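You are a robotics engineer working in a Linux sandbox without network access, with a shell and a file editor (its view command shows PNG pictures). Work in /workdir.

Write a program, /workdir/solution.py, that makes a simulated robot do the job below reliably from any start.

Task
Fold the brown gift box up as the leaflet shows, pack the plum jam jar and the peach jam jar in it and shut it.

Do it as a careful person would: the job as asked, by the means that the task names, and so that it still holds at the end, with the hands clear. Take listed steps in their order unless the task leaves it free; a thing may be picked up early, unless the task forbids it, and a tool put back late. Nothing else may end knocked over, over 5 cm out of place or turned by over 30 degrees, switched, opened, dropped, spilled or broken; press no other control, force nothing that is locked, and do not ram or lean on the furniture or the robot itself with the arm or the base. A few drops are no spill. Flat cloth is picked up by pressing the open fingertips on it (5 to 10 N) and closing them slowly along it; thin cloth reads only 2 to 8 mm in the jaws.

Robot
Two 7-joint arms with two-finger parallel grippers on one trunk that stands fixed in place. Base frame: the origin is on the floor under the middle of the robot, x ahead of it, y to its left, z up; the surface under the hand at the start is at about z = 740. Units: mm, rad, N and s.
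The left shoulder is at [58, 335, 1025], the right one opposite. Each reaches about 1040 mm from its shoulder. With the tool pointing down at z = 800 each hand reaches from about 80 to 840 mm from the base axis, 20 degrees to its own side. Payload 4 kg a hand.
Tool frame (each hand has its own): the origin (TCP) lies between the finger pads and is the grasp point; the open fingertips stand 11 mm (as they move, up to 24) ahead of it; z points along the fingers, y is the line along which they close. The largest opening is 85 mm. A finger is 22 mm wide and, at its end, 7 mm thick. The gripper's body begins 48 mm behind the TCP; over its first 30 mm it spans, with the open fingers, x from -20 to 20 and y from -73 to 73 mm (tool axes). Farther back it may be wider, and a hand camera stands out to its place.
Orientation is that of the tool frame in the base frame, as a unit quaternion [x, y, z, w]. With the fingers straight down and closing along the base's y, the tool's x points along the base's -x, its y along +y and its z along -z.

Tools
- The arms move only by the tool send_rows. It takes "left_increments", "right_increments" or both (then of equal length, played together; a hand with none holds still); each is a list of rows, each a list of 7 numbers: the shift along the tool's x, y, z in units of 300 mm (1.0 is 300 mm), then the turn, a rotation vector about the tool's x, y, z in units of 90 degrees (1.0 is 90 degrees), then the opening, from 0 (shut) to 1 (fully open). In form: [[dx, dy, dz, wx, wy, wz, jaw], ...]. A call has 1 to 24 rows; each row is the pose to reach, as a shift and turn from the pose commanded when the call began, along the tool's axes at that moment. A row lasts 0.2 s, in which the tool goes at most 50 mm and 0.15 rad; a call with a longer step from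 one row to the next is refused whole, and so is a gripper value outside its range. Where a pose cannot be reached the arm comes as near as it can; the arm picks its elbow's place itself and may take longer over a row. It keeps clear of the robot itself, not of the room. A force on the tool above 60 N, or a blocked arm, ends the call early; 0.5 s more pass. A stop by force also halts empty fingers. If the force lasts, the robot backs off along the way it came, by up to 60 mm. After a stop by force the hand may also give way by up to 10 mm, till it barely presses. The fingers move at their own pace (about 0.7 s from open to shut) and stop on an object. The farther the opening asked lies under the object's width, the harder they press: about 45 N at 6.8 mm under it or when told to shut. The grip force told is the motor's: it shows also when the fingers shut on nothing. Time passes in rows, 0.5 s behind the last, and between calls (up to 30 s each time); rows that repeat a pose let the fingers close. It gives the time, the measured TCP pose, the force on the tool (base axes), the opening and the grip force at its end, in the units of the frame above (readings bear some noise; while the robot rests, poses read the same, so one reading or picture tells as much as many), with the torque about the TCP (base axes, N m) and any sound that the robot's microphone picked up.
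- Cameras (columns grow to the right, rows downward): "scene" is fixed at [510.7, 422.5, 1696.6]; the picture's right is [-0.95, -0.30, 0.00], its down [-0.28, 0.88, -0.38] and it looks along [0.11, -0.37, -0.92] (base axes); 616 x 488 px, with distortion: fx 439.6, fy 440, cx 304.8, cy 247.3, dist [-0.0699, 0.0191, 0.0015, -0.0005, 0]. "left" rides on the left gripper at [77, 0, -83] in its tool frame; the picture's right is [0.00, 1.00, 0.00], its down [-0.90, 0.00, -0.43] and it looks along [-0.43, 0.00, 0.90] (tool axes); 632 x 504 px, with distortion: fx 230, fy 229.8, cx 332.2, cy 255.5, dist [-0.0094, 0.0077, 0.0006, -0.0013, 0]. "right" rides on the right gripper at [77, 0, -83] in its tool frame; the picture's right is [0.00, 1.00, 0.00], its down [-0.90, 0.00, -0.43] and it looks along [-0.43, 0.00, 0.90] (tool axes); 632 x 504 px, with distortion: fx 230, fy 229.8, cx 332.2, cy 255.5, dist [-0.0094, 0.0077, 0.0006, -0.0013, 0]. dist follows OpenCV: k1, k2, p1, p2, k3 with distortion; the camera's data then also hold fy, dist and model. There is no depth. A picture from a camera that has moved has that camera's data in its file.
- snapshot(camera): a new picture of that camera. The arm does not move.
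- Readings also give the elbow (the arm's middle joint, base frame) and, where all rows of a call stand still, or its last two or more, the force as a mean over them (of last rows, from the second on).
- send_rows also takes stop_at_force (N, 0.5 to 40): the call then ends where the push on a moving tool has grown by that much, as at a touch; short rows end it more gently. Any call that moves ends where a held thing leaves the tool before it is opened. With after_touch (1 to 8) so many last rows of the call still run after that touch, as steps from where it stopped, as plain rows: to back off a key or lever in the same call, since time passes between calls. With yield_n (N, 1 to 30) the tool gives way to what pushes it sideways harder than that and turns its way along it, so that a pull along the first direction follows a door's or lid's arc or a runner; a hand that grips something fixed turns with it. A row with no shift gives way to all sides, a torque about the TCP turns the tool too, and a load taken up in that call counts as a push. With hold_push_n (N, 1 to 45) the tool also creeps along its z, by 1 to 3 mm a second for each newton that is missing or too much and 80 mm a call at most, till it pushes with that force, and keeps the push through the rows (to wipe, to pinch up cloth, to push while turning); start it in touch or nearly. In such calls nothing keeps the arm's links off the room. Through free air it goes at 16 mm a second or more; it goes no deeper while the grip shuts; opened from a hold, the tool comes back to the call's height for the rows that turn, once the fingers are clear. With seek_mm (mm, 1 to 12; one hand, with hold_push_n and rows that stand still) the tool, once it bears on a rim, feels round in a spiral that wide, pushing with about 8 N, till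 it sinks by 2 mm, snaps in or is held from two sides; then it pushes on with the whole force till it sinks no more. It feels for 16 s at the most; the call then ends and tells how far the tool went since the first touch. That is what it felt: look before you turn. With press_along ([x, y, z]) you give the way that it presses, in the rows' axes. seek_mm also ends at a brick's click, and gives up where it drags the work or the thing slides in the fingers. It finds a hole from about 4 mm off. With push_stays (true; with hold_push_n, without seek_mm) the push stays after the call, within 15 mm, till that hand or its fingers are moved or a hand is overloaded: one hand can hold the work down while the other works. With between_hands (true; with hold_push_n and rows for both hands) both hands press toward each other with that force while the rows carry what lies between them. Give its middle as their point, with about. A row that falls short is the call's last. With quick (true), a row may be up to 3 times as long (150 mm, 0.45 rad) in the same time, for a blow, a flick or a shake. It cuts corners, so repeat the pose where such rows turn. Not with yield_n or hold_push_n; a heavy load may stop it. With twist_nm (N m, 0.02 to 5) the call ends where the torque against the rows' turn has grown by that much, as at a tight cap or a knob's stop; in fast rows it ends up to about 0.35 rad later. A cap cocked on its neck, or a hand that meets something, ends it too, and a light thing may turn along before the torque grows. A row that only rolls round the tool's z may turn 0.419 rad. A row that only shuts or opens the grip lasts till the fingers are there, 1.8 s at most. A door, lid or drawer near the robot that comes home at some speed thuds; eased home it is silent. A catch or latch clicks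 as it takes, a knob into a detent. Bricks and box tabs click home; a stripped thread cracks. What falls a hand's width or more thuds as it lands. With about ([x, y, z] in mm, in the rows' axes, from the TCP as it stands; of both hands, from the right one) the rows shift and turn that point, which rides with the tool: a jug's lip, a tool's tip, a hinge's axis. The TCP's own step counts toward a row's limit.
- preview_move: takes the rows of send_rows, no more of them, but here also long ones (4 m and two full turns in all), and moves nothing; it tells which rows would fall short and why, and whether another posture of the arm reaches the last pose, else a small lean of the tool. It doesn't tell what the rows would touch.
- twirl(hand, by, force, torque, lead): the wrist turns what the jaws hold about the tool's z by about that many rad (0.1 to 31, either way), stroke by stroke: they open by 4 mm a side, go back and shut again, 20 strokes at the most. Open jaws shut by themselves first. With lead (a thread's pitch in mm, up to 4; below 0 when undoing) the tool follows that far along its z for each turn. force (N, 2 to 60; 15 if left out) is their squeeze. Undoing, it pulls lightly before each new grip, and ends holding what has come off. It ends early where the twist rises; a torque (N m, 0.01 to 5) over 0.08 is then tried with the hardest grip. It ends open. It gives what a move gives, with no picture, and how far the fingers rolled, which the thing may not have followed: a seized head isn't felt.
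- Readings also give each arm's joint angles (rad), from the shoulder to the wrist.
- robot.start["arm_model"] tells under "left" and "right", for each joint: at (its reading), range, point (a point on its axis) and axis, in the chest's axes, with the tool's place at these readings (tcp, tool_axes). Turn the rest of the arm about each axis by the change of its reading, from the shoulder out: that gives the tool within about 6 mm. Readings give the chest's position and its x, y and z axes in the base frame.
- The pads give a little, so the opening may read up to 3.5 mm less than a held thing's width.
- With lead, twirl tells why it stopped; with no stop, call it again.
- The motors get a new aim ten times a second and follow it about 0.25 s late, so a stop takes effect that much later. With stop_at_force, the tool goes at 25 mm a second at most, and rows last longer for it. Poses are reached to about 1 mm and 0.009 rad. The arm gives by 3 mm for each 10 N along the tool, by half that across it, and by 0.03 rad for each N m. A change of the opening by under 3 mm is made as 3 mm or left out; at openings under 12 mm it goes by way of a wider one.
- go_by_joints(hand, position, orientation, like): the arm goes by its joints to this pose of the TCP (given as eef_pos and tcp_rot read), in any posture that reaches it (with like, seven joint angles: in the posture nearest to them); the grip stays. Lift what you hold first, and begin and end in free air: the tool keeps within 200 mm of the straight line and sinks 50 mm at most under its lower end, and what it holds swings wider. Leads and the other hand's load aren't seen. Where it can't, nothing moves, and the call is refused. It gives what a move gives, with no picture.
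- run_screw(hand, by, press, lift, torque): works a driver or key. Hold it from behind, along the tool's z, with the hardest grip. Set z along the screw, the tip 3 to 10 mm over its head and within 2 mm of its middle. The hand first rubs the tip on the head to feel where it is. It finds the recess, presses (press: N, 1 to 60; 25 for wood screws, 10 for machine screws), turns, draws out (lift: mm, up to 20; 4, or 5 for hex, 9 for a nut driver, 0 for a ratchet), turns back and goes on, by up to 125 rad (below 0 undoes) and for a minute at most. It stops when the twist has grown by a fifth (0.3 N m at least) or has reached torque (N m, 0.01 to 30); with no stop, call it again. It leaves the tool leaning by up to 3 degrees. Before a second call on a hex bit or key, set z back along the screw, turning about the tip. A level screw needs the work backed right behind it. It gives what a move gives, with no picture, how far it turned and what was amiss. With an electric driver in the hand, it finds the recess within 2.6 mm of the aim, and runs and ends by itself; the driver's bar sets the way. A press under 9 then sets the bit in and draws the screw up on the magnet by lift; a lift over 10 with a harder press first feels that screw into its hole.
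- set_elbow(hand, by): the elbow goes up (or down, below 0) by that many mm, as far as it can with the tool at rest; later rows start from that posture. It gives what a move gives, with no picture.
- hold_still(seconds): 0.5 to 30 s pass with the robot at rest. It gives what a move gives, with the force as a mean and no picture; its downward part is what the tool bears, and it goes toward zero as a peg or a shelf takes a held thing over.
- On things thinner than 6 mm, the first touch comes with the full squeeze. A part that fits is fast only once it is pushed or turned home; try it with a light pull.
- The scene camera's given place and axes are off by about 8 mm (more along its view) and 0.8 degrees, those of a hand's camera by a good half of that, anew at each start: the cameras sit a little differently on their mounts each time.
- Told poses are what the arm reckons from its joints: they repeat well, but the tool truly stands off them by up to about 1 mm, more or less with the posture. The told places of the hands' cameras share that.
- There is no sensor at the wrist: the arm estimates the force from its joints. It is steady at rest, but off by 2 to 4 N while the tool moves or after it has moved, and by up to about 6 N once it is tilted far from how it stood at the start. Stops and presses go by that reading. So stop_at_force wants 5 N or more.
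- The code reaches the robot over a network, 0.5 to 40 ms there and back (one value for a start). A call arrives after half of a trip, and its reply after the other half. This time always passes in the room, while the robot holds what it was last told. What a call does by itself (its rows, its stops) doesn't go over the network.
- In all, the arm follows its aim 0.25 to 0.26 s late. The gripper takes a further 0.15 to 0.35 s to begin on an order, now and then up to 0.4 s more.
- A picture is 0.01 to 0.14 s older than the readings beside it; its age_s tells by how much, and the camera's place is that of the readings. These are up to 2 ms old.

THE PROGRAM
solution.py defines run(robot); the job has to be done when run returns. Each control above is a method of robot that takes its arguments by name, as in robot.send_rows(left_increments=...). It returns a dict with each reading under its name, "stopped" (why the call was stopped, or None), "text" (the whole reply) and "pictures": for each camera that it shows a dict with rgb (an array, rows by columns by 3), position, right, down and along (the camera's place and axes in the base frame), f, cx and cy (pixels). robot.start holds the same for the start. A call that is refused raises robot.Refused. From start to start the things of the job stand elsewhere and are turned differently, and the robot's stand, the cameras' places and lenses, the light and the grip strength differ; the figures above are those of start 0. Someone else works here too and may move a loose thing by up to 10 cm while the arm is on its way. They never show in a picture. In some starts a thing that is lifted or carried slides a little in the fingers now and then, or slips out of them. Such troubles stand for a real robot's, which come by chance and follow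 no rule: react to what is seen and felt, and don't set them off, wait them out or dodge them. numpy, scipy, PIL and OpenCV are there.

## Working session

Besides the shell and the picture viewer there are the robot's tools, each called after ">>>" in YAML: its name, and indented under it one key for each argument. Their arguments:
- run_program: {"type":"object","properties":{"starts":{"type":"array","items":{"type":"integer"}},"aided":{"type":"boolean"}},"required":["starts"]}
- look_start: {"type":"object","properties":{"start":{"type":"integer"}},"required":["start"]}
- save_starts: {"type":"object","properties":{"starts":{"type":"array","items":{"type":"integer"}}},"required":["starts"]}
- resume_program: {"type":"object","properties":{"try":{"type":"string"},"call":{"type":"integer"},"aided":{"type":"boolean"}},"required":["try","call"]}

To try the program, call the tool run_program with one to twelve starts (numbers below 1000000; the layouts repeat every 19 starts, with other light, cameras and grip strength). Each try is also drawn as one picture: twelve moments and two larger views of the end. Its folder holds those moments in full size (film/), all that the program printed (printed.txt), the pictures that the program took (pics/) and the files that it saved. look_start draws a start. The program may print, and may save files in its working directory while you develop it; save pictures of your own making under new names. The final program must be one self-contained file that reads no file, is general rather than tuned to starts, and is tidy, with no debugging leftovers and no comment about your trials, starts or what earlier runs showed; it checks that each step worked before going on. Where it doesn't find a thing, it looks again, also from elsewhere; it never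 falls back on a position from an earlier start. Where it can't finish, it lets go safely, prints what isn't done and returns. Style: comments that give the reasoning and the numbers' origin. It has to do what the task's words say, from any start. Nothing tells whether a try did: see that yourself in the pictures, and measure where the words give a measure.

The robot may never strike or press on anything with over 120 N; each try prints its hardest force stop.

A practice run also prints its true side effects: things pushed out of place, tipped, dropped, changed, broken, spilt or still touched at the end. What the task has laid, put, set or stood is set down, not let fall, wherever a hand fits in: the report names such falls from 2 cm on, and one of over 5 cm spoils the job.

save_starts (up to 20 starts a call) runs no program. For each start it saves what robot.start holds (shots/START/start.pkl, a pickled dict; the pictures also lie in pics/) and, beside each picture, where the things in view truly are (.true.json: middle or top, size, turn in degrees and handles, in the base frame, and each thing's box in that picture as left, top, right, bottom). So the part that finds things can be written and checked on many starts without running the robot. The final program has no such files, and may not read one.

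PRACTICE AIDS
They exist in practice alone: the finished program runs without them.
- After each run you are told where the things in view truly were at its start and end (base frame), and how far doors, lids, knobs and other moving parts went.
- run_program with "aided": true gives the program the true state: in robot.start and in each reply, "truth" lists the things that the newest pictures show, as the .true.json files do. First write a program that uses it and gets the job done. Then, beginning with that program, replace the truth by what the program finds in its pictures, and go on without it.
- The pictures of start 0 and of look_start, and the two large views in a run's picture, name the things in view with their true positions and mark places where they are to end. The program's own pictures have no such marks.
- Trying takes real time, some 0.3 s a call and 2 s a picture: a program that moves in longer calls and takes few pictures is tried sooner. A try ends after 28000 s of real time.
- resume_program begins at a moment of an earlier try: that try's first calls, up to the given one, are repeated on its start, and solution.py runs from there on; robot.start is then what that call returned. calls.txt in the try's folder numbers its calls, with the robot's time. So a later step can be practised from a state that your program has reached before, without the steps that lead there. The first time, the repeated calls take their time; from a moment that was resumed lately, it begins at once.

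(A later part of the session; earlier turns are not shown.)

```bash
cd /workdir; ls; ls dev; cat dev/lib1.py
```

```text
dev
pics
runs
shots
solution.py
start0
view
box.py
chk.py
e1.py
e10.py
e11.py
e12.py
e13.py
e2.py
e3.py
e4.py
e5.py
e6.py
e7.py
e8.py
e9.py
geo.py
last.sh
lib0.py
lib1.py
m.py
mk.py
s1.py
s2.py
s3.py
t1.py
t_comp.py
t_ik.py
t_rect.py
vis.py
import numpy as np, cv2
from scipy.optimize import least_squares
from scipy.spatial.transform import Rotation as Rot

HANDS = ('left', 'right')
TABLE = 740.0
DOWN = np.array([0., 0., -1.])

def vec(*v):
    return np.array(v if len(v) > 1 else v[0], float)
def unit(v):
    v = np.asarray(v, float); return v / np.linalg.norm(v)
def turn(axis, deg):
    return Rot.from_rotvec(unit(axis) * np.radians(deg)).as_matrix()
def rotz(deg):
    return turn((0, 0, 1), deg)
def sind(a): return np.sin(np.radians(a))
def cosd(a): return np.cos(np.radians(a))
def tool(z, x):
    z = unit(z); x = vec(x); x = unit(x - z * (x @ z))
    return np.column_stack([x, np.cross(z, x), z])
def lean(ax, ay):
    """tool z for a hand whose wrist is displaced towards (ax, ay), in degrees"""
    a = np.hypot(ax, ay)
    return DOWN if a < 1e-9 else vec(-sind(a) * ax / a, -sind(a) * ay / a, -cosd(a))
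def tip_ahead(jaw):
    return np.sqrt(57 ** 2 - (jaw / 2 - 5.5) ** 2) - 32.7

def split(hand, R):
    axis = np.cross(DOWN, R[:, 2]); s = np.linalg.norm(axis)
    tilt = axis / s * np.arctan2(s, -R[2, 2]) if s > 1e-9 else np.zeros(3)
    x = Rot.from_rotvec(-tilt).apply(R[:, 0])
    az = np.degrees(np.arctan2(x[1], x[0]))
    return tilt, ((az - 135) % 360 + 135 if hand == 'left' else (az + 135) % 360 - 135)
def join(tilt, az):
    return Rot.from_rotvec(tilt).as_matrix() @ tool(DOWN, (cosd(az), sind(az), 0))

class Pose:
    def __init__(s, p, R, jaw): s.p, s.R, s.jaw = vec(p), np.array(R), float(jaw)
    def moved(s, d=(0, 0, 0), jaw=None): return Pose(s.p + vec(d), s.R, s.jaw if jaw is None else jaw)
    def back(s, d, jaw=None): return s.moved(-d * s.R[:, 2], jaw)
    def about(s, c, axis, deg, jaw=None):
        T = turn(axis, deg); return Pose(c + T @ (s.p - c), T @ s.R, s.jaw if jaw is None else jaw)

class Frame:
    def __init__(s, x, y, yaw): s.c = vec(x, y, TABLE); s.yaw = yaw; s.R = rotz(yaw)
    def p(s, *v): return s.c + s.R @ vec(*v)
    def d(s, *v): return s.R @ vec(*v)
    def inv(s, p): return (vec(p) - s.c) @ s.R
    def tip(s, at, z, x, jaw=0, toward=None):
        """pose with the middle of the fingertips at `at`; with toward: the pad's tip of the finger on that side"""
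        R = s.R @ tool(z, x); off = vec(0, 0, tip_ahead(jaw))
        if toward is not None: off[1] = np.sign(R[:, 1] @ s.d(toward)) * jaw / 2
        return Pose(s.p(at) - R @ off, R, jaw)

def line(a, b, step=45, dturn=0.14):
    rv = Rot.from_matrix(a.R.T @ b.R).as_rotvec()
    n = max(1, int(np.ceil(np.linalg.norm(b.p - a.p) / step)), int(np.ceil(np.linalg.norm(rv) / dturn)))
    return [Pose(a.p + (b.p - a.p) * k / n, a.R @ Rot.from_rotvec(rv * k / n).as_matrix(), b.jaw) for k in range(1, n + 1)]

def swing(hand, a, b, step=45):
    (t0, a0), (t1, a1) = split(hand, a.R), split(hand, b.R)
    n = max(1, int(np.ceil(np.linalg.norm(b.p - a.p) / step)), int(np.ceil(np.linalg.norm(t1 - t0) / 0.13)))
    spare = np.degrees(np.sqrt(max(0.135 ** 2 - (np.linalg.norm(t1 - t0) / n) ** 2, 0)) * 0.7) * n
    roll = a1 - a0 - np.clip(a1 - a0, -spare, spare)
    m = int(np.ceil(abs(roll) / 22)); out = []; az = a0
    for k in range(n + 1):
        f = k / n; p = a.p + (b.p - a.p) * f; t = t0 + (t1 - t0) * f
        if k:
            az += (a1 - a0 - roll) / n; out.append(Pose(p, join(t, az), b.jaw))
        if k == n // 2:
            for _ in range(m):
                az += roll / m; out.append(Pose(p, join(t, az), b.jaw))
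    return out

class Arm:
    """Kinematics from robot.start['arm_model'], in the base frame."""
    def __init__(s, start, hand):
        m = start['arm_model'][hand]; C = vec(start['chest axes']).T; c = vec(start['chest position'])
        s.at = vec(m['at']); s.lo, s.hi = vec(m['range']).T; s.side = 1 if hand == 'left' else -1
        s.points = vec(m['point']) @ C.T + c; s.axes = vec(m['axis']) @ C.T
        s.tcp = C @ vec(m['tcp']) + c; s.R = C @ vec(m['tool_axes']).T
    def forward(s, q):
        R = np.eye(3); t = np.zeros(3); P = np.zeros((7, 3)); A = np.zeros((7, 3))
        for i in range(7):
            P[i] = R @ s.points[i] + t; A[i] = R @ s.axes[i]
            T = cv2.Rodrigues(A[i] * (q[i] - s.at[i]))[0]
            R = T @ R; t = T @ (t - P[i]) + P[i]
        p = R @ s.tcp + t
        return p, R @ s.R, np.vstack([np.cross(A, p - P).T, A.T]), P
    def swivel(s, P):
        w = unit(P[5] - P[1]); up = unit(-DOWN - w * w[2]); e = P[3] - P[1]
        return np.arctan2(e @ np.cross(up, w) * s.side, e @ up)
    def solve(s, pose, swivel, q):
        def miss(q):
            p, R, _, P = s.forward(q)
            return np.r_[(p - pose.p) / 300, cv2.Rodrigues(R @ pose.R.T)[0].ravel(), 0.03 * (s.swivel(P) - np.radians(swivel))]
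        r = least_squares(miss, np.clip(q, s.lo + 0.11, s.hi - 0.11), bounds=(s.lo + 0.1, s.hi - 0.1), max_nfev=40)
        return r.x, np.linalg.norm(r.fun[:6]) * 300, r.cost
    def posture(s, pose, swivel=20):
        seeds = [vec(-0.3, 0.7, -0.5, 1.4, 0.3, 1.0, j7) for j7 in (2, 0, -2)]
        return min((s.solve(pose, swivel, q) for q in seeds), key=lambda r: r[2])[:2]

class Rig:
    def __init__(s, robot):
        s.robot = robot; s.now = robot.start; s.n = 0; s.heard = []; s.log = {}
        s.aim = {h: s.pose(h) for h in HANDS}
        if RESUME:
            s.n = RESUME[0]
            if RESUME[1]: s.aim = {h: Pose(*v) for h, v in RESUME[1].items()}
        s.arm = {h: Arm(robot.start if 'arm_model' in robot.start else DEVSTART, h) for h in HANDS}
    def pose(s, h):
        return Pose(s.now[h + '_eef_pos'], Rot.from_quat(s.now[h + '_tcp_rot']).as_matrix(), min(85, s.now[h + '_opening']))
    def force(s, h): return vec(s.now[h + '_force'])
    def sync(s, h):
        q = s.pose(h); s.aim[h] = Pose(q.p, q.R, s.aim[h].jaw)
    def send(s, paths, **kw):
        rows = {}
        for h, path in paths.items():
            a = s.aim[h]
            rows[h + '_increments'] = [[*map(float, a.R.T @ (q.p - a.p) / 300), *map(float, Rot.from_matrix(a.R.T @ q.R).as_rotvec() / (np.pi / 2)), float(np.clip(q.jaw / 85, 0, 1))] for q in path]
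        if 'press_along' in kw: kw['press_along'] = [float(v) for v in s.aim[next(iter(paths))].R.T @ unit(kw['press_along'])]
        s.now = s.robot.send_rows(**rows, **kw); s.n += 1
        for h, path in paths.items(): s.aim[h] = path[-1]
        text = s.now['text']
        for l in text.splitlines():
            if not l.startswith(('t:', 'left_', 'right_', 'chest', 'left joints', 'right joints', 'truth')): print('  NOTE[%d]' % s.n, l[:230])
        for h in HANDS:
            if s.now['stopped'] or (h in paths and ('hold_push_n' in kw or h + ' hand out of reach' in text)): s.sync(h)
        s.keep()
        return not s.now['stopped'] and 'out of reach' not in text
    def play(s, paths, **kw):
        n = max(map(len, paths.values()))
        paths = {h: p + [p[-1]] * (n - len(p)) for h, p in paths.items()}
        i = 0; tries = 0
        while i < n:
            ok = s.send({h: p[i:i + 24] for h, p in paths.items()}, **kw)
            if not ok:
                why = s.now['stopped'] or ''
                if 'left the tool' in why and tries < 4:
                    tries += 1
                    k = min(n - 1, i + int(why.split('row ')[1].split()[0]) - 1)
                    lead = {h: line(s.aim[h], p[k]) for h, p in paths.items()}
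                    m = max(map(len, lead.values()))
                    paths = {h: lead[h] + [lead[h][-1]] * (m - len(lead[h])) + p[k + 1:] for h, p in paths.items()}
                    i = 0; n = max(map(len, paths.values())); continue
                return False
            i += 24
        return True
    def route(s, h, way, step=45, start=None):
        out = []; a = start or s.aim[h]
        for b in way:
            out += line(a, b, step); a = b
        return out
    def go(s, h, *way, step=45, **kw):
        return s.play({h: s.route(h, way, step)}, **kw)
    def transit(s, h, b, z=None, back=0, step=45):
        """rows: up to height z (TCP), across, down to b by way of a point `back` behind it"""
        a = s.aim[h]; pre = b.back(back)
        z = max(a.p[2], pre.p[2]) if z is None else z
        up = a.moved((0, 0, max(0, z - a.p[2]))); over = pre.moved((0, 0, max(0, z - pre.p[2])))
        out = (line(a, up) if z > a.p[2] + 1 else []) + swing(h, up, over)
        if z > pre.p[2] + 1: out += line(over, pre)
        return out + (line(pre, b, step) if back else [])
    def press(s, h, newtons, along=DOWN, rows=6):
        return s.send({h: [s.aim[h]] * rows}, hold_push_n=newtons, push_stays=True, press_along=along)
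    def jump(s, h, b, swivel=20):
        like, miss = s.arm[h].posture(b, swivel)
        s.now = s.robot.go_by_joints(hand=h, position=b.p.tolist(), orientation=Rot.from_matrix(b.R).as_quat().tolist(), like=like.tolist()); s.n += 1
        for l in s.now['text'].splitlines():
            if not l.startswith(('t:', 'left_', 'right_', 'chest', 'left joints', 'right joints', 'truth')): print('  NOTE[%d]' % s.n, l[:230])
        print('   jump', h, 'like', np.round(like, 2), round(miss, 1), 'got', s.now[h + '_joint angles'], 't', s.now['t'], np.round(s.pose(h).p - b.p, 1))
        s.aim[h] = Pose(b.p, b.R, s.aim[h].jaw); s.keep()
    def loaded(s, h, pose, force):
        """the aim at which the hand, held back at `pose`, exerts `force`"""
        J = s.arm[h].forward(s.now[h + '_joint angles'])[2]; z = pose.R[:, 2]
        give = J @ (vec(0.96, 0.96, 0.96, 0.96, 1.75, 1.75, 1.75) * 1e-6 * (J[:3].T @ force))
        return Pose(pose.p + give[:3] + 0.2 * force + 0.13 * z * (z @ force), Rot.from_rotvec(give[3:]).as_matrix() @ pose.R, pose.jaw)
    def reach(s, goals, z=None, back=40, swivel=20):
        """bring hands to a point `back` behind their goal, set the elbow, and go in"""
        s.play({h: s.transit(h, q.back(back), z) for h, q in goals.items()})
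        for h, q in goals.items():
            sw = np.degrees(s.arm[h].swivel(s.arm[h].forward(s.now[h + '_joint angles'])[3]))
            if abs(sw - swivel) > 25 or np.linalg.norm(s.pose(h).p - q.back(back).p) > 5: print('   swivel', h, round(sw)); s.jump(h, q.back(back), swivel)
        if back: s.play({h: s.route(h, [q], 20) for h, q in goals.items()})
    def keep(s):
        import json
        s.log[s.n] = {h: (q.p.tolist(), q.R.tolist(), q.jaw) for h, q in s.aim.items()}; json.dump(s.log, open('aims.json', 'w'))
    def snap(s, cam):
        s.shot = s.robot.snapshot(camera=cam); s.n += 1; s.keep()
        return s.shot['pictures'][cam]

# ---- development aids
DEVSTART = {'arm_model': {'left': {'at': [-0.51522, 0.49236, -1.04336, 1.56905, 0.43563, 1.33256, 2.55918], 'range': [[-3.05433, 3.05433], [-2.19911, 2.19911], [-3.05433, 3.05433], [0.03491, 2.53073], [-3.05433, 3.05433], [-2.04204, 2.04204], [-3.05433, 3.05433]], 'point': [[60.0, 330.0, -128.4], [57.4, 334.7, 0.0], [140.8, 389.2, 185.4], [224.7, 433.0, 373.4], [391.4, 316.8, 326.7], [477.3, 260.2, 301.7], [477.3, 260.3, 134.2]], 'axis': [[0.0, 0.0, -1.0], [-0.4927, 0.8702, 0.0], [0.4114, 0.2329, 0.8812], [0.4146, 0.8132, -0.4085], [0.8124, -0.533, -0.2364], [0.5489, 0.8359, 0.0017], [0.0006, 0.0017, -1.0]], 'slides': [False, False, False, False, False, False, False], 'tcp': [477.4, 260.5, -7.8], 'tool_axes': [[-1.0, -0.0015, -0.0006], [-0.0015, 1.0, 0.0017], [0.0006, 0.0017, -1.0]]}, 'right': {'at': [-0.24051, 0.58207, -0.88453, 1.48004, 0.45047, 1.29643, 2.45638], 'range': [[-3.05433, 3.05433], [-2.19911, 2.19911], [-3.05433, 3.05433], [0.03491, 2.53073], [-3.05433, 3.05433], [-2.04204, 2.04204], [-3.05433, 3.05433]], 'point': [[60.0, -330.0, -128.4], [58.7, -335.2, 0.0], [169.5, -369.0, 175.7], [278.8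, -391.6, 354.2], [430.8, -259.4, 300.4], [509.5, -194.5, 271.6], [508.6, -193.5, 104.2]], 'axis': [[0.0, 0.0, 1.0], [0.2382, 0.9712, 0.0], [-0.534, 0.1309, -0.8353], [-0.4767, 0.7693, 0.4253], [-0.7438, -0.6109, 0.2712], [-0.6331, 0.774, 0.007], [0.0047, -0.0052, 1.0]], 'slides': [False, False, False, False, False, False, False], 'tcp': [507.9, -192.8, -37.9], 'tool_axes': [[-1.0, -0.0004, 0.0047], [-0.0003, 1.0, 0.0052], [-0.0047, 0.0052, -1.0]]}}, 'chest axes': [[1.0, 0.0, 0.0], [0.0, 1.0, 0.0], [0.0, 0.0, 1.0]], 'chest position': [-0.1, 0.0, 1024.7]}
KNOWN = {}
def truth(A, cam='scene', tag=''):
    A.snap(cam)
    T = {t['name'].replace('brown gift box', '').strip(): t for t in A.shot['truth']}
    KNOWN.update(T)
    sh = lambda k: ''.join(w[0] for w in k.split()).upper() if k != 'lid' else 'LID'
    b = T.get('')
    print('TRUTH', tag, '[%d]' % A.n, cam, (b['centre'], b['yaw'], b['tilt']) if b else None, {sh(k): t['now'] for k, t in T.items() if 'now' in t and abs(t['now']) > 0.9})
    return T
PIV = {'front wall': (0, -54), 'back wall': (0, 54), 'left outer wall': (-93, 0), 'right outer wall': (93, 0)}
def boxof(T):
    b = T['']; B = Frame(b['centre'][0], b['centre'][1], b['yaw'])
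    P = [(0, 0)]; Q = [b['centre'][:2]]
    for k, v in PIV.items():
        if k in T: P.append(v); Q.append(T[k]['pivot'][:2])
    for k, sg in (('left', -1), ('right', 1)):
        if k + ' inner wall' in T and k + ' outer wall' in T and abs(T[k + ' outer wall']['now']) < 3 and abs(T[k + ' inner wall']['now']) < 3:
            P.append((sg * 163, 0)); Q.append(T[k + ' inner wall']['pivot'][:2])
            P.append((sg * 194, 0)); Q.append(T[k + ' inner wall']['centre'][:2])
    P = np.array(P, float); Q = np.array(Q, float); p = P - P.mean(0); q = Q - Q.mean(0)
    w = (p ** 2).sum()
    yaw = b['yaw']
    if w > 0:
        y2 = np.degrees(np.arctan2((p[:, 0] * q[:, 1] - p[:, 1] * q[:, 0]).sum(), (p * q).sum()))
        yaw = (y2 * w + yaw * 3300) / (w + 3300)
    c = Q.mean(0) - rotz(yaw)[:2, :2] @ P.mean(0)
    return Frame(c[0], c[1], yaw)
def st(A, B, tag='', hands=HANDS):
    out = '%s [%d] t=%s' % (tag, A.n, A.now['t'])
    for h in hands:
        q = A.pose(h)
        out += ' | %s tip%s d%s F%s o%.1f g%.0f' % (h[0], np.round(B.inv(q.p + q.R[:, 2] * tip_ahead(A.aim[h].jaw)), 1), np.round(B.R.T @ (A.aim[h].p - q.p), 1), np.round(B.R.T @ A.force(h), 1), A.now[h + '_opening'], A.now[h + '_grip_force'])
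    print(out)
def jt(A, h): print('   joints', h, A.now[h + '_joint angles'], A.now[h + '_elbow'])
np.set_printoptions(suppress=True, linewidth=200)
```

```bash
cd /workdir; cat dev/box.py dev/s2.py dev/s3.py
```

```text
# ---- the box
UP = -DOWN
def mirrored(half): return half + [(-x, y) for x, y in half[::-1]]
def arc(cx, cy, r, a0, a1, n): return [(cx + r * cosd(a), cy + r * sind(a)) for a in np.linspace(a0, a1, n)]
EAR = [(90, 56.5), (134, 56.5), (138, 60), (138, 98.5), (115, 112), (90, 113.5)]
WING = [(82.3, 119), (96.5, 123), (112.5, 134), (124.5, 148), (135.3, 165), (135.3, 197), (82.3, 215)]
# name: (parent, a point of the crease, the way the flat panel leads away from it, outline)
PANELS = {
    'base': (None, (0, 0), (0, 1), mirrored([(93, -54), (93, 54)])),
    'front': ('base', (0, -54), (0, -1), mirrored([(90, -54), (90, -115.5)])),
    'back': ('base', (0, 54), (0, 1), mirrored([(90, 54), (90, 117)])),
    'lid': ('back', (0, 117), (0, 1), mirrored([(82.3, 117), (82.3, 221.5)])),
    'tuck': ('lid', (0, 221.5), (0, 1), mirrored([(77, 221.5)] + arc(57, 257, 20, 0, 90, 4)))}
for _s in (-1, 1):
    for _name, _parent, _at, _outline in (
            ('front ear', 'front', (90, -54), [(x, -y) for x, y in EAR]), ('back ear', 'back', (90, 54), EAR),
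            ('wing', 'lid', (82.3, 117), WING),
            ('outer', 'base', (93, 0), [(93, -55), (156.3, -55), (156.3, 55), (93, 55)]),
            ('top', ('outer', _s), (156.3, 0), [(156.3, -51), (163, -51), (163, 51), (156.3, 51)]),
            ('inner', ('top', _s), (163, 0), [(163, -51), (222, -48), (222, 48), (163, 51)])):
        PANELS[_name, _s] = (_parent, (_s * _at[0], _at[1]), (_s, 0), [(_s * x, y) for x, y in _outline])

def placement(name, angles):
    """rotation and shift that take a panel from the flat blank to its folded place"""
    parent, at, out, _ = PANELS[name]
    if parent is None: return np.eye(3), np.zeros(3)
    R, t = placement(parent, angles); h = vec(*at, 1.5)
    T = cv2.Rodrigues(vec(out[1], -out[0], 0) * np.radians(angles.get(name, 0)))[0]
    return R @ T, t + R @ (h - T @ h)
def crease(name, angles):
    """a point of the crease, the way the panel leads away from it, and its inner face's normal"""
    R, t = placement(name, angles); _, at, out, _ = PANELS[name]
    return R @ vec(*at, 1.5) + t, R @ vec(*out, 0), R[:, 2]
def outline(name, angles, z=1.5):
    R, t = placement(name, angles)
    return np.array([(x, y, z) for x, y in PANELS[name][3]]) @ R.T + t

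def steps(a,b,d): return np.linspace(a,b,int(abs(b-a)/d)+2)[1:]
def wait(A,t): A.now=A.robot.hold_still(seconds=t); A.n+=1; A.keep()
def grip(B,name,ang,d,along,beta,jaw,up):
    H,o,n=crease(name,ang); U=placement(name,ang)[0]@vec(up)
    q=B.tip(H+d*o+along*U,-(cosd(beta)*o+sind(beta)*U),-sind(beta)*o+cosd(beta)*U,max(jaw,3)); q.jaw=jaw
    return q
def base_hold(B,X,Y,ax,ay,cam): return B.tip((X,Y,3+11*sind(np.hypot(ax,ay))),lean(ax,ay),cam)
def press_rows(A,B,h,H,N=35):
    side=-H.R[:,2]*[1,1,0]*0.33
    return [A.loaded(h,H,(DOWN-side)*f) for f in (0.6*N,N)]
class Flap:
    """a flat panel that is raised by its edge with the outer finger of an open hand"""
    def __init__(s,A,B,h,name,L,along,cam,push):
        s.A,s.B,s.h,s.L,s.cam,s.push=A,B,h,L,cam,push
        H,s.o,_=crease(name,{}); s.H=H+vec(along)
    def W(s,pt,t=6): return s.B.tip(pt,lean(*(s.o[:2]*t)),s.cam,30,toward=s.o)
    def dirs(s,t): return s.o*cosd(t)+UP*sind(t),-s.o*sind(t)+UP*cosd(t)
    def beside(s,z): return s.W(s.H+s.o*(s.L+5)+UP*(z-1.5))
    def touched(s):
        s.z0=min(1.5,s.A.pose(s.h).p[2]-s.beside(0).p[2]); print('   table at %.1f'%s.z0)
    def edge(s,t,Fr):
        U,T=s.dirs(t)
        return s.A.loaded(s.h,s.W(s.H+(s.L-1)*U+UP*(s.z0-0.7-1.5)),s.B.d(-Fr*U+(min(t/25,1)*Fr/2 if t else -2)*T))
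    def face(s,t,F=4):
        U,T=s.dirs(t)
        return s.A.loaded(s.h,s.W(s.H+s.push*U-1.5*T,np.interp(t,[70,110],[6,12])),s.B.d(F*T))
    def lift(s,Fr): return s.A.route(s.h,[s.edge(t,Fr) for t in (0,0,2,5,10,15,20,25,32,40,48,55)],6)
def front_wall(A,B):
    H=base_hold(B,0,40,0,25,(0,1,0)); F=Flap(A,B,'right','front',61.5,(25,0,0),(-1,0,0),46)
    A.reach({'left':H.back(3),'right':F.beside(3)})
    A.play({'left':press_rows(A,B,'left',H),'right':[F.beside(-1),F.beside(-3)]}); F.touched(); st(A,B,'hold')
    A.play({'right':F.lift(10)}); st(A,B,'arc')
    A.go('right',*[F.face(t) for t in steps(60,139,10)],step=12); wait(A,6); st(A,B,'over')
    out=F.face(75,0).moved(B.d(0,-10,0))
    A.go('right',*[F.face(t) for t in steps(139,80,15)],out,out.moved((0,0,70)),step=20)
    A.go('left',H.back(3),H.back(90))
def back_wall(A,B):
    E=('back ear',-1)
    H=base_hold(B,30,0,20,0,(-1,0,0)); F=Flap(A,B,'left',E,48,(0,25,0),(0,1,0),34)
    A.reach({'right':H.back(3),'left':F.beside(3)},z=880,back=80,swivel=35)
    A.play({'right':press_rows(A,B,'right',H),'left':[F.beside(-1),F.beside(-3)]}); F.touched(); st(A,B,'hold')
    A.play({'left':F.lift(8)}); st(A,B,'arc')
    A.go('left',*[F.face(t,2) for t in steps(60,118,10)],step=12); st(A,B,'over')
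    out=F.face(50,0).moved(B.d(-6,0,0))
    A.go('left',*[F.face(t,2) for t in steps(118,70,15)],F.face(65,0).moved((0,0,40)),step=20)
    T=truth(A,'left'); e=T['left back ear']['now']
    if e<35: return False
    G=lambda th,e,jaw=0: grip(B,E,{'back':th,E:e},17,28,27,jaw,(0,1,0))
    A.go('left',G(0,e,22).back(55)); jt(A,'left'); A.go('left',G(0,e,22),step=20); A.go('left',G(0,e),G(0,e)); st(A,B,'pinch')
    A.go('right',H.back(3),H.back(90),H.back(90).moved(B.d(200,-60,60)))
    ear=lambda th: np.interp(th,[0,90,135,154],[e,0,-15,-36])
    A.go('left',*[G(th,ear(th)) for th in steps(0,90,6)]); st(A,B,'90'); jt(A,'left'); truth(A,'right')
    A.go('left',*[G(th,ear(th)) for th in steps(90,154,6)]); st(A,B,'154'); jt(A,'left'); truth(A,'right')
    wait(A,8)
    A.go('left',*[G(th,ear(th)*(th>90)) for th in steps(154,88,6)]); st(A,B,'82'); jt(A,'left')
    A.go('left',G(88,0,22),G(88,0,22)); A.go('left',G(88,0,22).back(70)); truth(A,'right')
    return True
SIDE={'left':-1,'right':1}; OTHER={'left':'right','right':'left'}
def wall_grip(B,h,jaw,th=90):
    sx=SIDE[h]; H,o,n=crease('front',{'front':th}); X=vec(sx,0,0)
    q=B.tip(H+40*o+42*X,-(cosd(30)*o+sind(30)*X),-X,max(jaw,3)); q.jaw=jaw
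    return q
def finger_on(B,at,n,z,x):
    """shut fingers whose tip lies against a face at `at`, pushing along n"""
    R=tool(z,x); m=R.T@n
    return B.tip(at-n*(11*abs(m[0])+max(6.5*abs(m[1]),12*abs(m[1])-8*m[2])),z,x)
def ear_path(B,sx,wall):
    E=(wall+' ear',sx); out=[]
    for e in (-35,-15,0,15,30,45,60,75,90,105,118,130,138):
        a={E:e,'front':90,'back':np.interp(e,[0,30,80,140],[88,90,90,90])}
        H,o,n=crease(E,a); U=crease(wall,a)[1]
        z=lean(sx*25,0) if wall=='front' else lean(sx*np.interp(e,[20,110],[49,36]),np.interp(e,[20,110],[0,-26]))
        out.append((e,finger_on(B,H+np.interp(e,[0,60],[33,29])*o+27*U-1.5*n,n,z,UP),a))
    return out
def chain(sx,t,r): return {('outer',sx):t,('top',sx):r/2,('inner',sx):r/2}
ROLL=[(250,20,0,55),(194,18,0,55),(180,38,0,55),(160,58,0,52),(140,76,15,50),(120,88,32,48),(100,92,46,45),(70,88,58,42)]
CRIMP=[(58,36,32),(51,28,34),(45,20,34),(39,12,33),(34,5,30),(28,0,26),(22,0,23),(16,0,22)]
def tilted(t,f=14):
    R=turn((0,1,0),t)@turn((1,0,0),f); return R@DOWN,R@vec(0,1,0)
def roll_path(B,sx,Y=-12):
    out=[B.tip((sx*x,Y,z),*tilted(sx*t),j,toward=(-sx,0,0)) for x,z,j,t in ROLL]
    return out+[B.tip((sx*95,Y,z),*tilted(sx*t),j,toward=(sx,0,0)) for j,t,z in CRIMP]
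def take_wall(A,B,h,other_goal,z=880):
    w=OTHER[h]
    A.reach({h:wall_grip(B,h,26,83),w:other_goal},z=z,back=60)
    G=wall_grip(B,h,0); A.go(h,wall_grip(B,h,0,86),wall_grip(B,h,0,86),G,G,A.loaded(h,G,DOWN*10),A.loaded(h,G,DOWN*20)); st(A,B,'wall held')
def leave_wall(A,B,h):
    G=wall_grip(B,h,0); A.go(h,G,wall_grip(B,h,0,84),*[wall_grip(B,h,26,84)]*3); A.go(h,wall_grip(B,h,26,84).back(80))
def ears(A,B,h):
    sx=SIDE[h]; P=[q for _,q,_ in ear_path(B,sx,'front')]; Q=[q for _,q,_ in ear_path(B,sx,'back')]
    take_wall(A,B,OTHER[h],P[0])
    A.go(h,*P,step=12); wait(A,4)
    far=Q[0].moved(B.d(sx*60,0,5))
    A.go(h,*P[:6:-1],P[7].moved(B.d(sx*25,0,0)),far.moved(B.d(0,-60,0)),far,Q[0])
    A.go(h,*Q,step=12); wait(A,4); truth(A,h)
    A.go(h,*Q[:6:-1],Q[7].moved(B.d(sx*25,0,0)),Q[7].moved(B.d(sx*80,-20,60))); truth(A,h,'free')
def side(A,B,h):
    sx=SIDE[h]; o=OTHER[h]; P=roll_path(B,sx); G=wall_grip(B,o,0)
    tipped=lambda t: G.about(B.p(-sx*94,0,0),B.d(0,-sx,0),t)
    A.reach({h:P[0]},back=0,swivel=30); jt(A,h)
    A.go(o,G,*[tipped(t) for t in (3,6,9,12)]); st(A,B,'tipped')
    A.go(h,P[1],step=20); A.go(o,*[tipped(t) for t in (9,6,3,0)],A.loaded(o,G,DOWN*10),A.loaded(o,G,DOWN*20)); st(A,B,'under'); truth(A,h)
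    for a,b in ((2,9),(9,11),(11,13),(13,16)):
        A.go(h,*P[a:b],step=10); st(A,B,'roll %d'%b,[h]); truth(A,h)
    jt(A,h)
    q=B.tip((sx*89.7,-12,22),*tilted(0),9.7); q.jaw=0
    A.go(h,q,q); st(A,B,'squeezed'); truth(A,h)
    q.jaw=30; A.go(h,q,q,q,q.back(90)); truth(A,h,'free')
```

```bash
cd /workdir; cat dev/e13.py dev/e12.py dev/mk.py dev/chk.py dev/t1.py dev/vis.py dev/m.py dev/last.sh dev/e5.py; ls -d */ ; ls tries 2>/dev/null | tail
```

```text
def run(robot):
    A=Rig(robot); B=Frame(505.1,225,-88.8)
    if not back_wall(A,B): return
    B=boxof(truth(A,'scene')); print(B.c,B.yaw)
    ears(A,B,'left'); leave_wall(A,B,'right')
    ears(A,B,'right')
    side(A,B,'right'); leave_wall(A,B,'left'); truth(A,'left')
def run(robot):
    A=Rig(robot); B=Frame(505,224.5,-88.3)
    ears(A,B,'left'); leave_wall(A,B,'right')
    ears(A,B,'right')
    side_lift(A,B,'right')
#!/usr/bin/env python3
# mk.py exp [run call]: build solution.py from lib + steps + experiment
import sys,glob,json
r='None'
if len(sys.argv)>2:
    n=int(sys.argv[3]); f=glob.glob('/workdir/runs/%s*/**/aims.json'%sys.argv[2],recursive=True)
    a=json.load(open(f[0])).get(str(n)) if f else None
    if a is None: print('no aims')
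    r=repr((n,a))
open('/workdir/solution.py','w').write('RESUME = %s\n'%r+''.join(open('/workdir/dev/%s.py'%x).read() for x in ('lib1','box','s2','s3',sys.argv[1])))
# offline clearance / reach checks
RESUME=None
for _f in ('lib1','box'): exec(open('/workdir/dev/%s.py'%_f).read())
from scipy.spatial import cKDTree
def _grid(x,y,z,d=4):
    g=[np.linspace(a,b,max(2,int(abs(b-a)/d)+1)) for a,b in (x,y,z)]
    P=np.stack(np.meshgrid(*g,indexing='ij'),-1); m=np.zeros(P.shape[:3],bool)
    m[[0,-1]]=1; m[:,[0,-1]]=1; m[:,:,[0,-1]]=1; return P[m]
def gripper(jaw):
    t=tip_ahead(jaw); j=jaw/2; out={}
    for sg,n in ((1,'f+'),(-1,'f-')):
        P=np.vstack([_grid((-11,11),(j,j+6.5),(t-37,t),3),_grid((-7,7),(j+6.5,j+12),(t-38,t-8),3)]); out[n]=P*[1,sg,1]
    L=[]
    def bar(a,b,w):
        for f in np.linspace(0,1,14):
            for x in np.linspace(-w,w,7): L.append((x,*(np.array(a)*(1-f)+np.array(b)*f)))
    k=(62+11*jaw/85,-64+4*jaw/85)
    bar((j+12,t-38),(j+25,t-47),14); bar((j+25,t-47),k,14); bar(k,(38,-92),14); bar((j+2,t-42),(12,-80),20); bar((j+14,t-42),(24,-80),20)
    L=np.array(L); out['link']=np.vstack([L,L*[1,-1,1]])
    a=np.linspace(0,2*np.pi,40)[:-1]; C=lambda r,zs: np.array([(r*np.cos(u),r*np.sin(u),z) for z in zs for u in a])
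    out['body']=np.vstack([_grid((-20,20),(-30,30),(-78,-48)),C(38,np.arange(-135,-75,6)),C(46,np.arange(-330,-135,10))])
    out['cam']=np.vstack([_grid((38,92),(-30,30),(-131,-84),6),_grid((-55,-30),(-25,25),(-131,-86),6),_grid((46,75),(-45,45),(-190,-140),8)])
    return out
def cloud(q): return {k:P@q.R.T+q.p for k,P in gripper(max(q.jaw,0)).items()}
def pdist(P,name,ang):
    R,t=placement(name,ang); Q=(P-t)@R; poly=np.array(PANELS[name][3],float)
    a=poly; e=np.roll(poly,-1,0)-poly; d=Q[:,None,:2]-a
    u=np.clip((d*e).sum(-1)/(e*e).sum(-1),0,1); dist=np.linalg.norm(d-u[...,None]*e,axis=-1).min(1)
    cr=e[:,0]*d[...,1]-e[:,1]*d[...,0]; ins=(cr>=0).all(1)|(cr<=0).all(1)
    dz=np.abs(Q[:,2]-1.5)-1.5
    return np.where(ins,dz,np.hypot(dist,np.maximum(dz,0)))
ARM={h:Arm(DEVSTART,h) for h in HANDS}
def check(B,h,seq,other=None,lim=8,ik=True,sw=20,skip=()):
    """seq: list of (tag,pose,angles)"""
    q=None
    tree=cKDTree(np.vstack(list(cloud(other).values()))) if other else None
    for tag,p,ang in seq:
        C=cloud(p); s=[]
        for k,P in C.items():
            Q=(P-B.c)@B.R
            if Q[:,2].min()<lim and k[0]!='f': s.append('%s/table %.0f'%(k,Q[:,2].min()))
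            for n in PANELS:
                if n in skip: continue
                d=pdist(Q,n,ang).min()
                if d<(lim if k[0]!='f' else 3): s.append('%s/%s %.1f'%(k,n if isinstance(n,str) else n[0]+'LR'[n[1]>0],d))
        if tree is not None: s.append('other %.0f'%min(tree.query(P)[0].min() for P in C.values()))
        if ik:
            if q is None: q,miss=ARM[h].posture(p,sw)
            else: q,miss,_=ARM[h].solve(p,sw,q)
            P=ARM[h].forward(q)[3]
            s.insert(0,'%s q%s sw%.0f w%s'%('MISS %.0f'%miss if miss>1 else '',np.round(q,1),np.degrees(ARM[h].swivel(P)),np.round(P[5]).astype(int)))
        print(tag,'|',' | '.join(s))
def grip(B,name,ang,d,along,beta,jaw,up):
    H,o,n=crease(name,ang); 
    R,_=placement(name,ang); U=R@vec(up)
    q=B.tip(H+d*o+along*U,-(cosd(beta)*o+sind(beta)*U),-sind(beta)*o+cosd(beta)*U,max(jaw,3)); q.jaw=jaw
    return q
exec(open('/workdir/dev/chk.py').read()); exec(open('/workdir/dev/s3.py').read())
B=Frame(490,220,-90)
for h in HANDS:
    sx=SIDE[h]; H=wall_grip(B,OTHER[h],0); print('=====',h)
    full={'front':90,'back':90,**{(k,s):90 for k in ('front ear','back ear','outer','top','inner') for s in (-1,1)}}
    #[h],[('hold',wall_grip(B,OTHER[h],3),full),('open',wall_grip(B,OTHER[h],26,83),full)],skip=('front',))
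    for w in ('back',):
        check(B,h,[(e,q,{**a,('front ear',sx):85} if w=='back' else a) for e,q,a in ear_path(B,sx,w)][::3],other=H,lim=6)
    a={**full,'back':85}
    st_=[(21,11),(21,11),(45,25),(60,35),(75,40),(85,65),(90,90),(90,105),(90,118),(90,128),(90,138),(90,150),(90,160),(90,170)]
    check(B,h,[(s,q,{**a,**chain(sx,*s)}) for s,q in zip(st_,roll_path(B,sx))][1::2],other=H,lim=6,sw=35)
import cv2,numpy as np,json,glob,os,sys
def load(png):
    c=json.load(open(png[:-4]+'.json')); c['rgb']=cv2.imread(png)[:,:,::-1].copy()
    for k in ('position','right','down','along','dist'): c[k]=np.array(c[k],float)
    return c
def project(c,P):
    d=np.asarray(P,float)-c['position']
    z=d@c['along']; x=d@c['right']/z; y=d@c['down']/z
    k1,k2,p1,p2,k3=c['dist']; r2=x*x+y*y; g=1+k1*r2+k2*r2*r2
    return np.stack([c['f']*(x*g+2*p1*x*y+p2*(r2+2*x*x))+c['cx'],c['fy']*(y*g+p1*(r2+2*y*y)+2*p2*x*y)+c['cy']],-1)
def rect(c,C,yaw,z=743,xr=(-240,240),yr=(-130,290),s=2):
    X,Y=np.meshgrid(np.arange(xr[0],xr[1],1/s),np.arange(yr[1],yr[0],-1/s))
    a=np.radians(yaw)
    P=np.stack([C[0]+X*np.cos(a)-Y*np.sin(a),C[1]+X*np.sin(a)+Y*np.cos(a),X*0+z],-1)
    uv=project(c,P).astype(np.float32)
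    return cv2.remap(c['rgb'],uv[...,0],uv[...,1],cv2.INTER_CUBIC)
def montage(files,out,cols=3,scale=1.0,flip=True):
    ims=[]
    for f in files:
        im=cv2.imread(f)
        if flip and ('left' in os.path.basename(f) or 'right' in os.path.basename(f)): im=im[::-1,::-1].copy()
        im=cv2.resize(im,(int(632*scale),int(504*scale)),interpolation=cv2.INTER_AREA if scale<1 else cv2.INTER_CUBIC)
        cv2.putText(im,os.path.basename(f)[:-4],(5,20),0,0.6,(0,0,255),2); ims.append(im)
    while len(ims)%cols: ims.append(ims[0]*0)
    cv2.imwrite(out,np.vstack([np.hstack(ims[i:i+cols]) for i in range(0,len(ims),cols)]))
import sys; sys.path.insert(0,'/workdir/dev')
from vis import *
import argparse
ap=argparse.ArgumentParser(); ap.add_argument('-r',default=None); ap.add_argument('-s',type=float,default=0.75); ap.add_argument('-c',type=int,default=3); ap.add_argument('-f',action='store_true'); ap.add_argument('-o',default='a'); ap.add_argument('sel',nargs='*')
a=ap.parse_args()
d=sorted(glob.glob('/workdir/runs/*'))[-1] if a.r is None else glob.glob('/workdir/runs/%s*'%a.r)[0]
fs=sorted(glob.glob(d+('/film/*.png' if a.f else '/pics/*.png')))
if not a.f: fs=[f for f in fs if not os.path.basename(f).startswith('000')]
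if a.sel:
    out=[]
    for s in a.sel:
        out+= eval('fs[%s]'%s) if ':' in s else [fs[int(s)]]
    fs=out
print(d,[os.path.basename(f) for f in fs])
montage(fs,'/workdir/view/%s.png'%a.o,a.c,a.s)
#!/bin/bash
d=$(ls -d /workdir/runs/* | sort | tail -1); echo $d; grep -v "NOTE.*stopped in row\|^STOPPED" $d/printed.txt | sed 's/stopped in row.*/STOP/' | cut -c1-${1:-260}
def drag(A,B,G):
    pts={'left':(-125,0),'right':(125,0)}; cam={'left':(0,-1,0),'right':(0,-1,0)}
    at=lambda F,h,z: F.tip((*pts[h],z),DOWN,B.R.T@F.R.T@B.R@vec(0,-1,0) if 0 else F.R.T@vec(-1,0,0))
    A.play({h:A.transit(h,at(B,h,8),back=40,step=20) for h in HANDS}); st(A,B,'above')
    A.play({h:A.route(h,[at(B,h,-4)],5) for h in HANDS}); st(A,B,'pressed')
    n=int(max(np.linalg.norm(G.c-B.c)+125*np.radians(abs(G.yaw-B.yaw)),1)/15)+1
    Fs=[Frame(*(B.c+(G.c-B.c)*k/n)[:2],B.yaw+(G.yaw-B.yaw)*k/n) for k in range(1,n+1)]
    A.play({h:[at(F,h,-4) for F in Fs] for h in HANDS}); st(A,G,'dragged')
    A.play({h:A.route(h,[at(G,h,6),at(G,h,120)]) for h in HANDS})
def run(robot):
    A=Rig(robot)
    B=boxof(truth(A,'left')); print(B.c,B.yaw)
    drag(A,B,Frame(490,230,-90))
    B=boxof(truth(A,'left')); print(B.c,B.yaw)
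    # holder
    H=B.tip((10,0,6),lean(20,-18),(0,-1,0))
    j=30; n=vec(-sind(19),cosd(19),0)   # outward normal of the left wing's far edge
    def W(at,jaw=j,tilt=6,nn=n): return B.tip(at,lean(*(nn[:2]*tilt)),np.cross(nn,(0,0,-1)),jaw,toward=nn)
    e=vec(-99,208.1,0)
    A.play({'right':A.transit('right',H,back=40,step=20),'left':A.transit('left',W(e+n*8+(0,0,1.5)),back=40,step=20)}); st(A,B,'ready'); jt(A,'left'); jt(A,'right')
    A.press('right',25); st(A,B,'hold')
    A.snap('left')
    for d in (2,0,-2,-4):
        A.go('left',W(e+n*d+(0,0,0.8))); st(A,B,'poke %d'%d,['left'])
    r=208.1-54-4
    for a in (5,12,25):
        A.go('left',W((-99+1.3,54+r*cosd(a),0.8+r*sind(a))),step=10); st(A,B,'arc %d'%a,['left']); truth(A,'left')
dev/
pics/
runs/
shots/
start0/
view/
```

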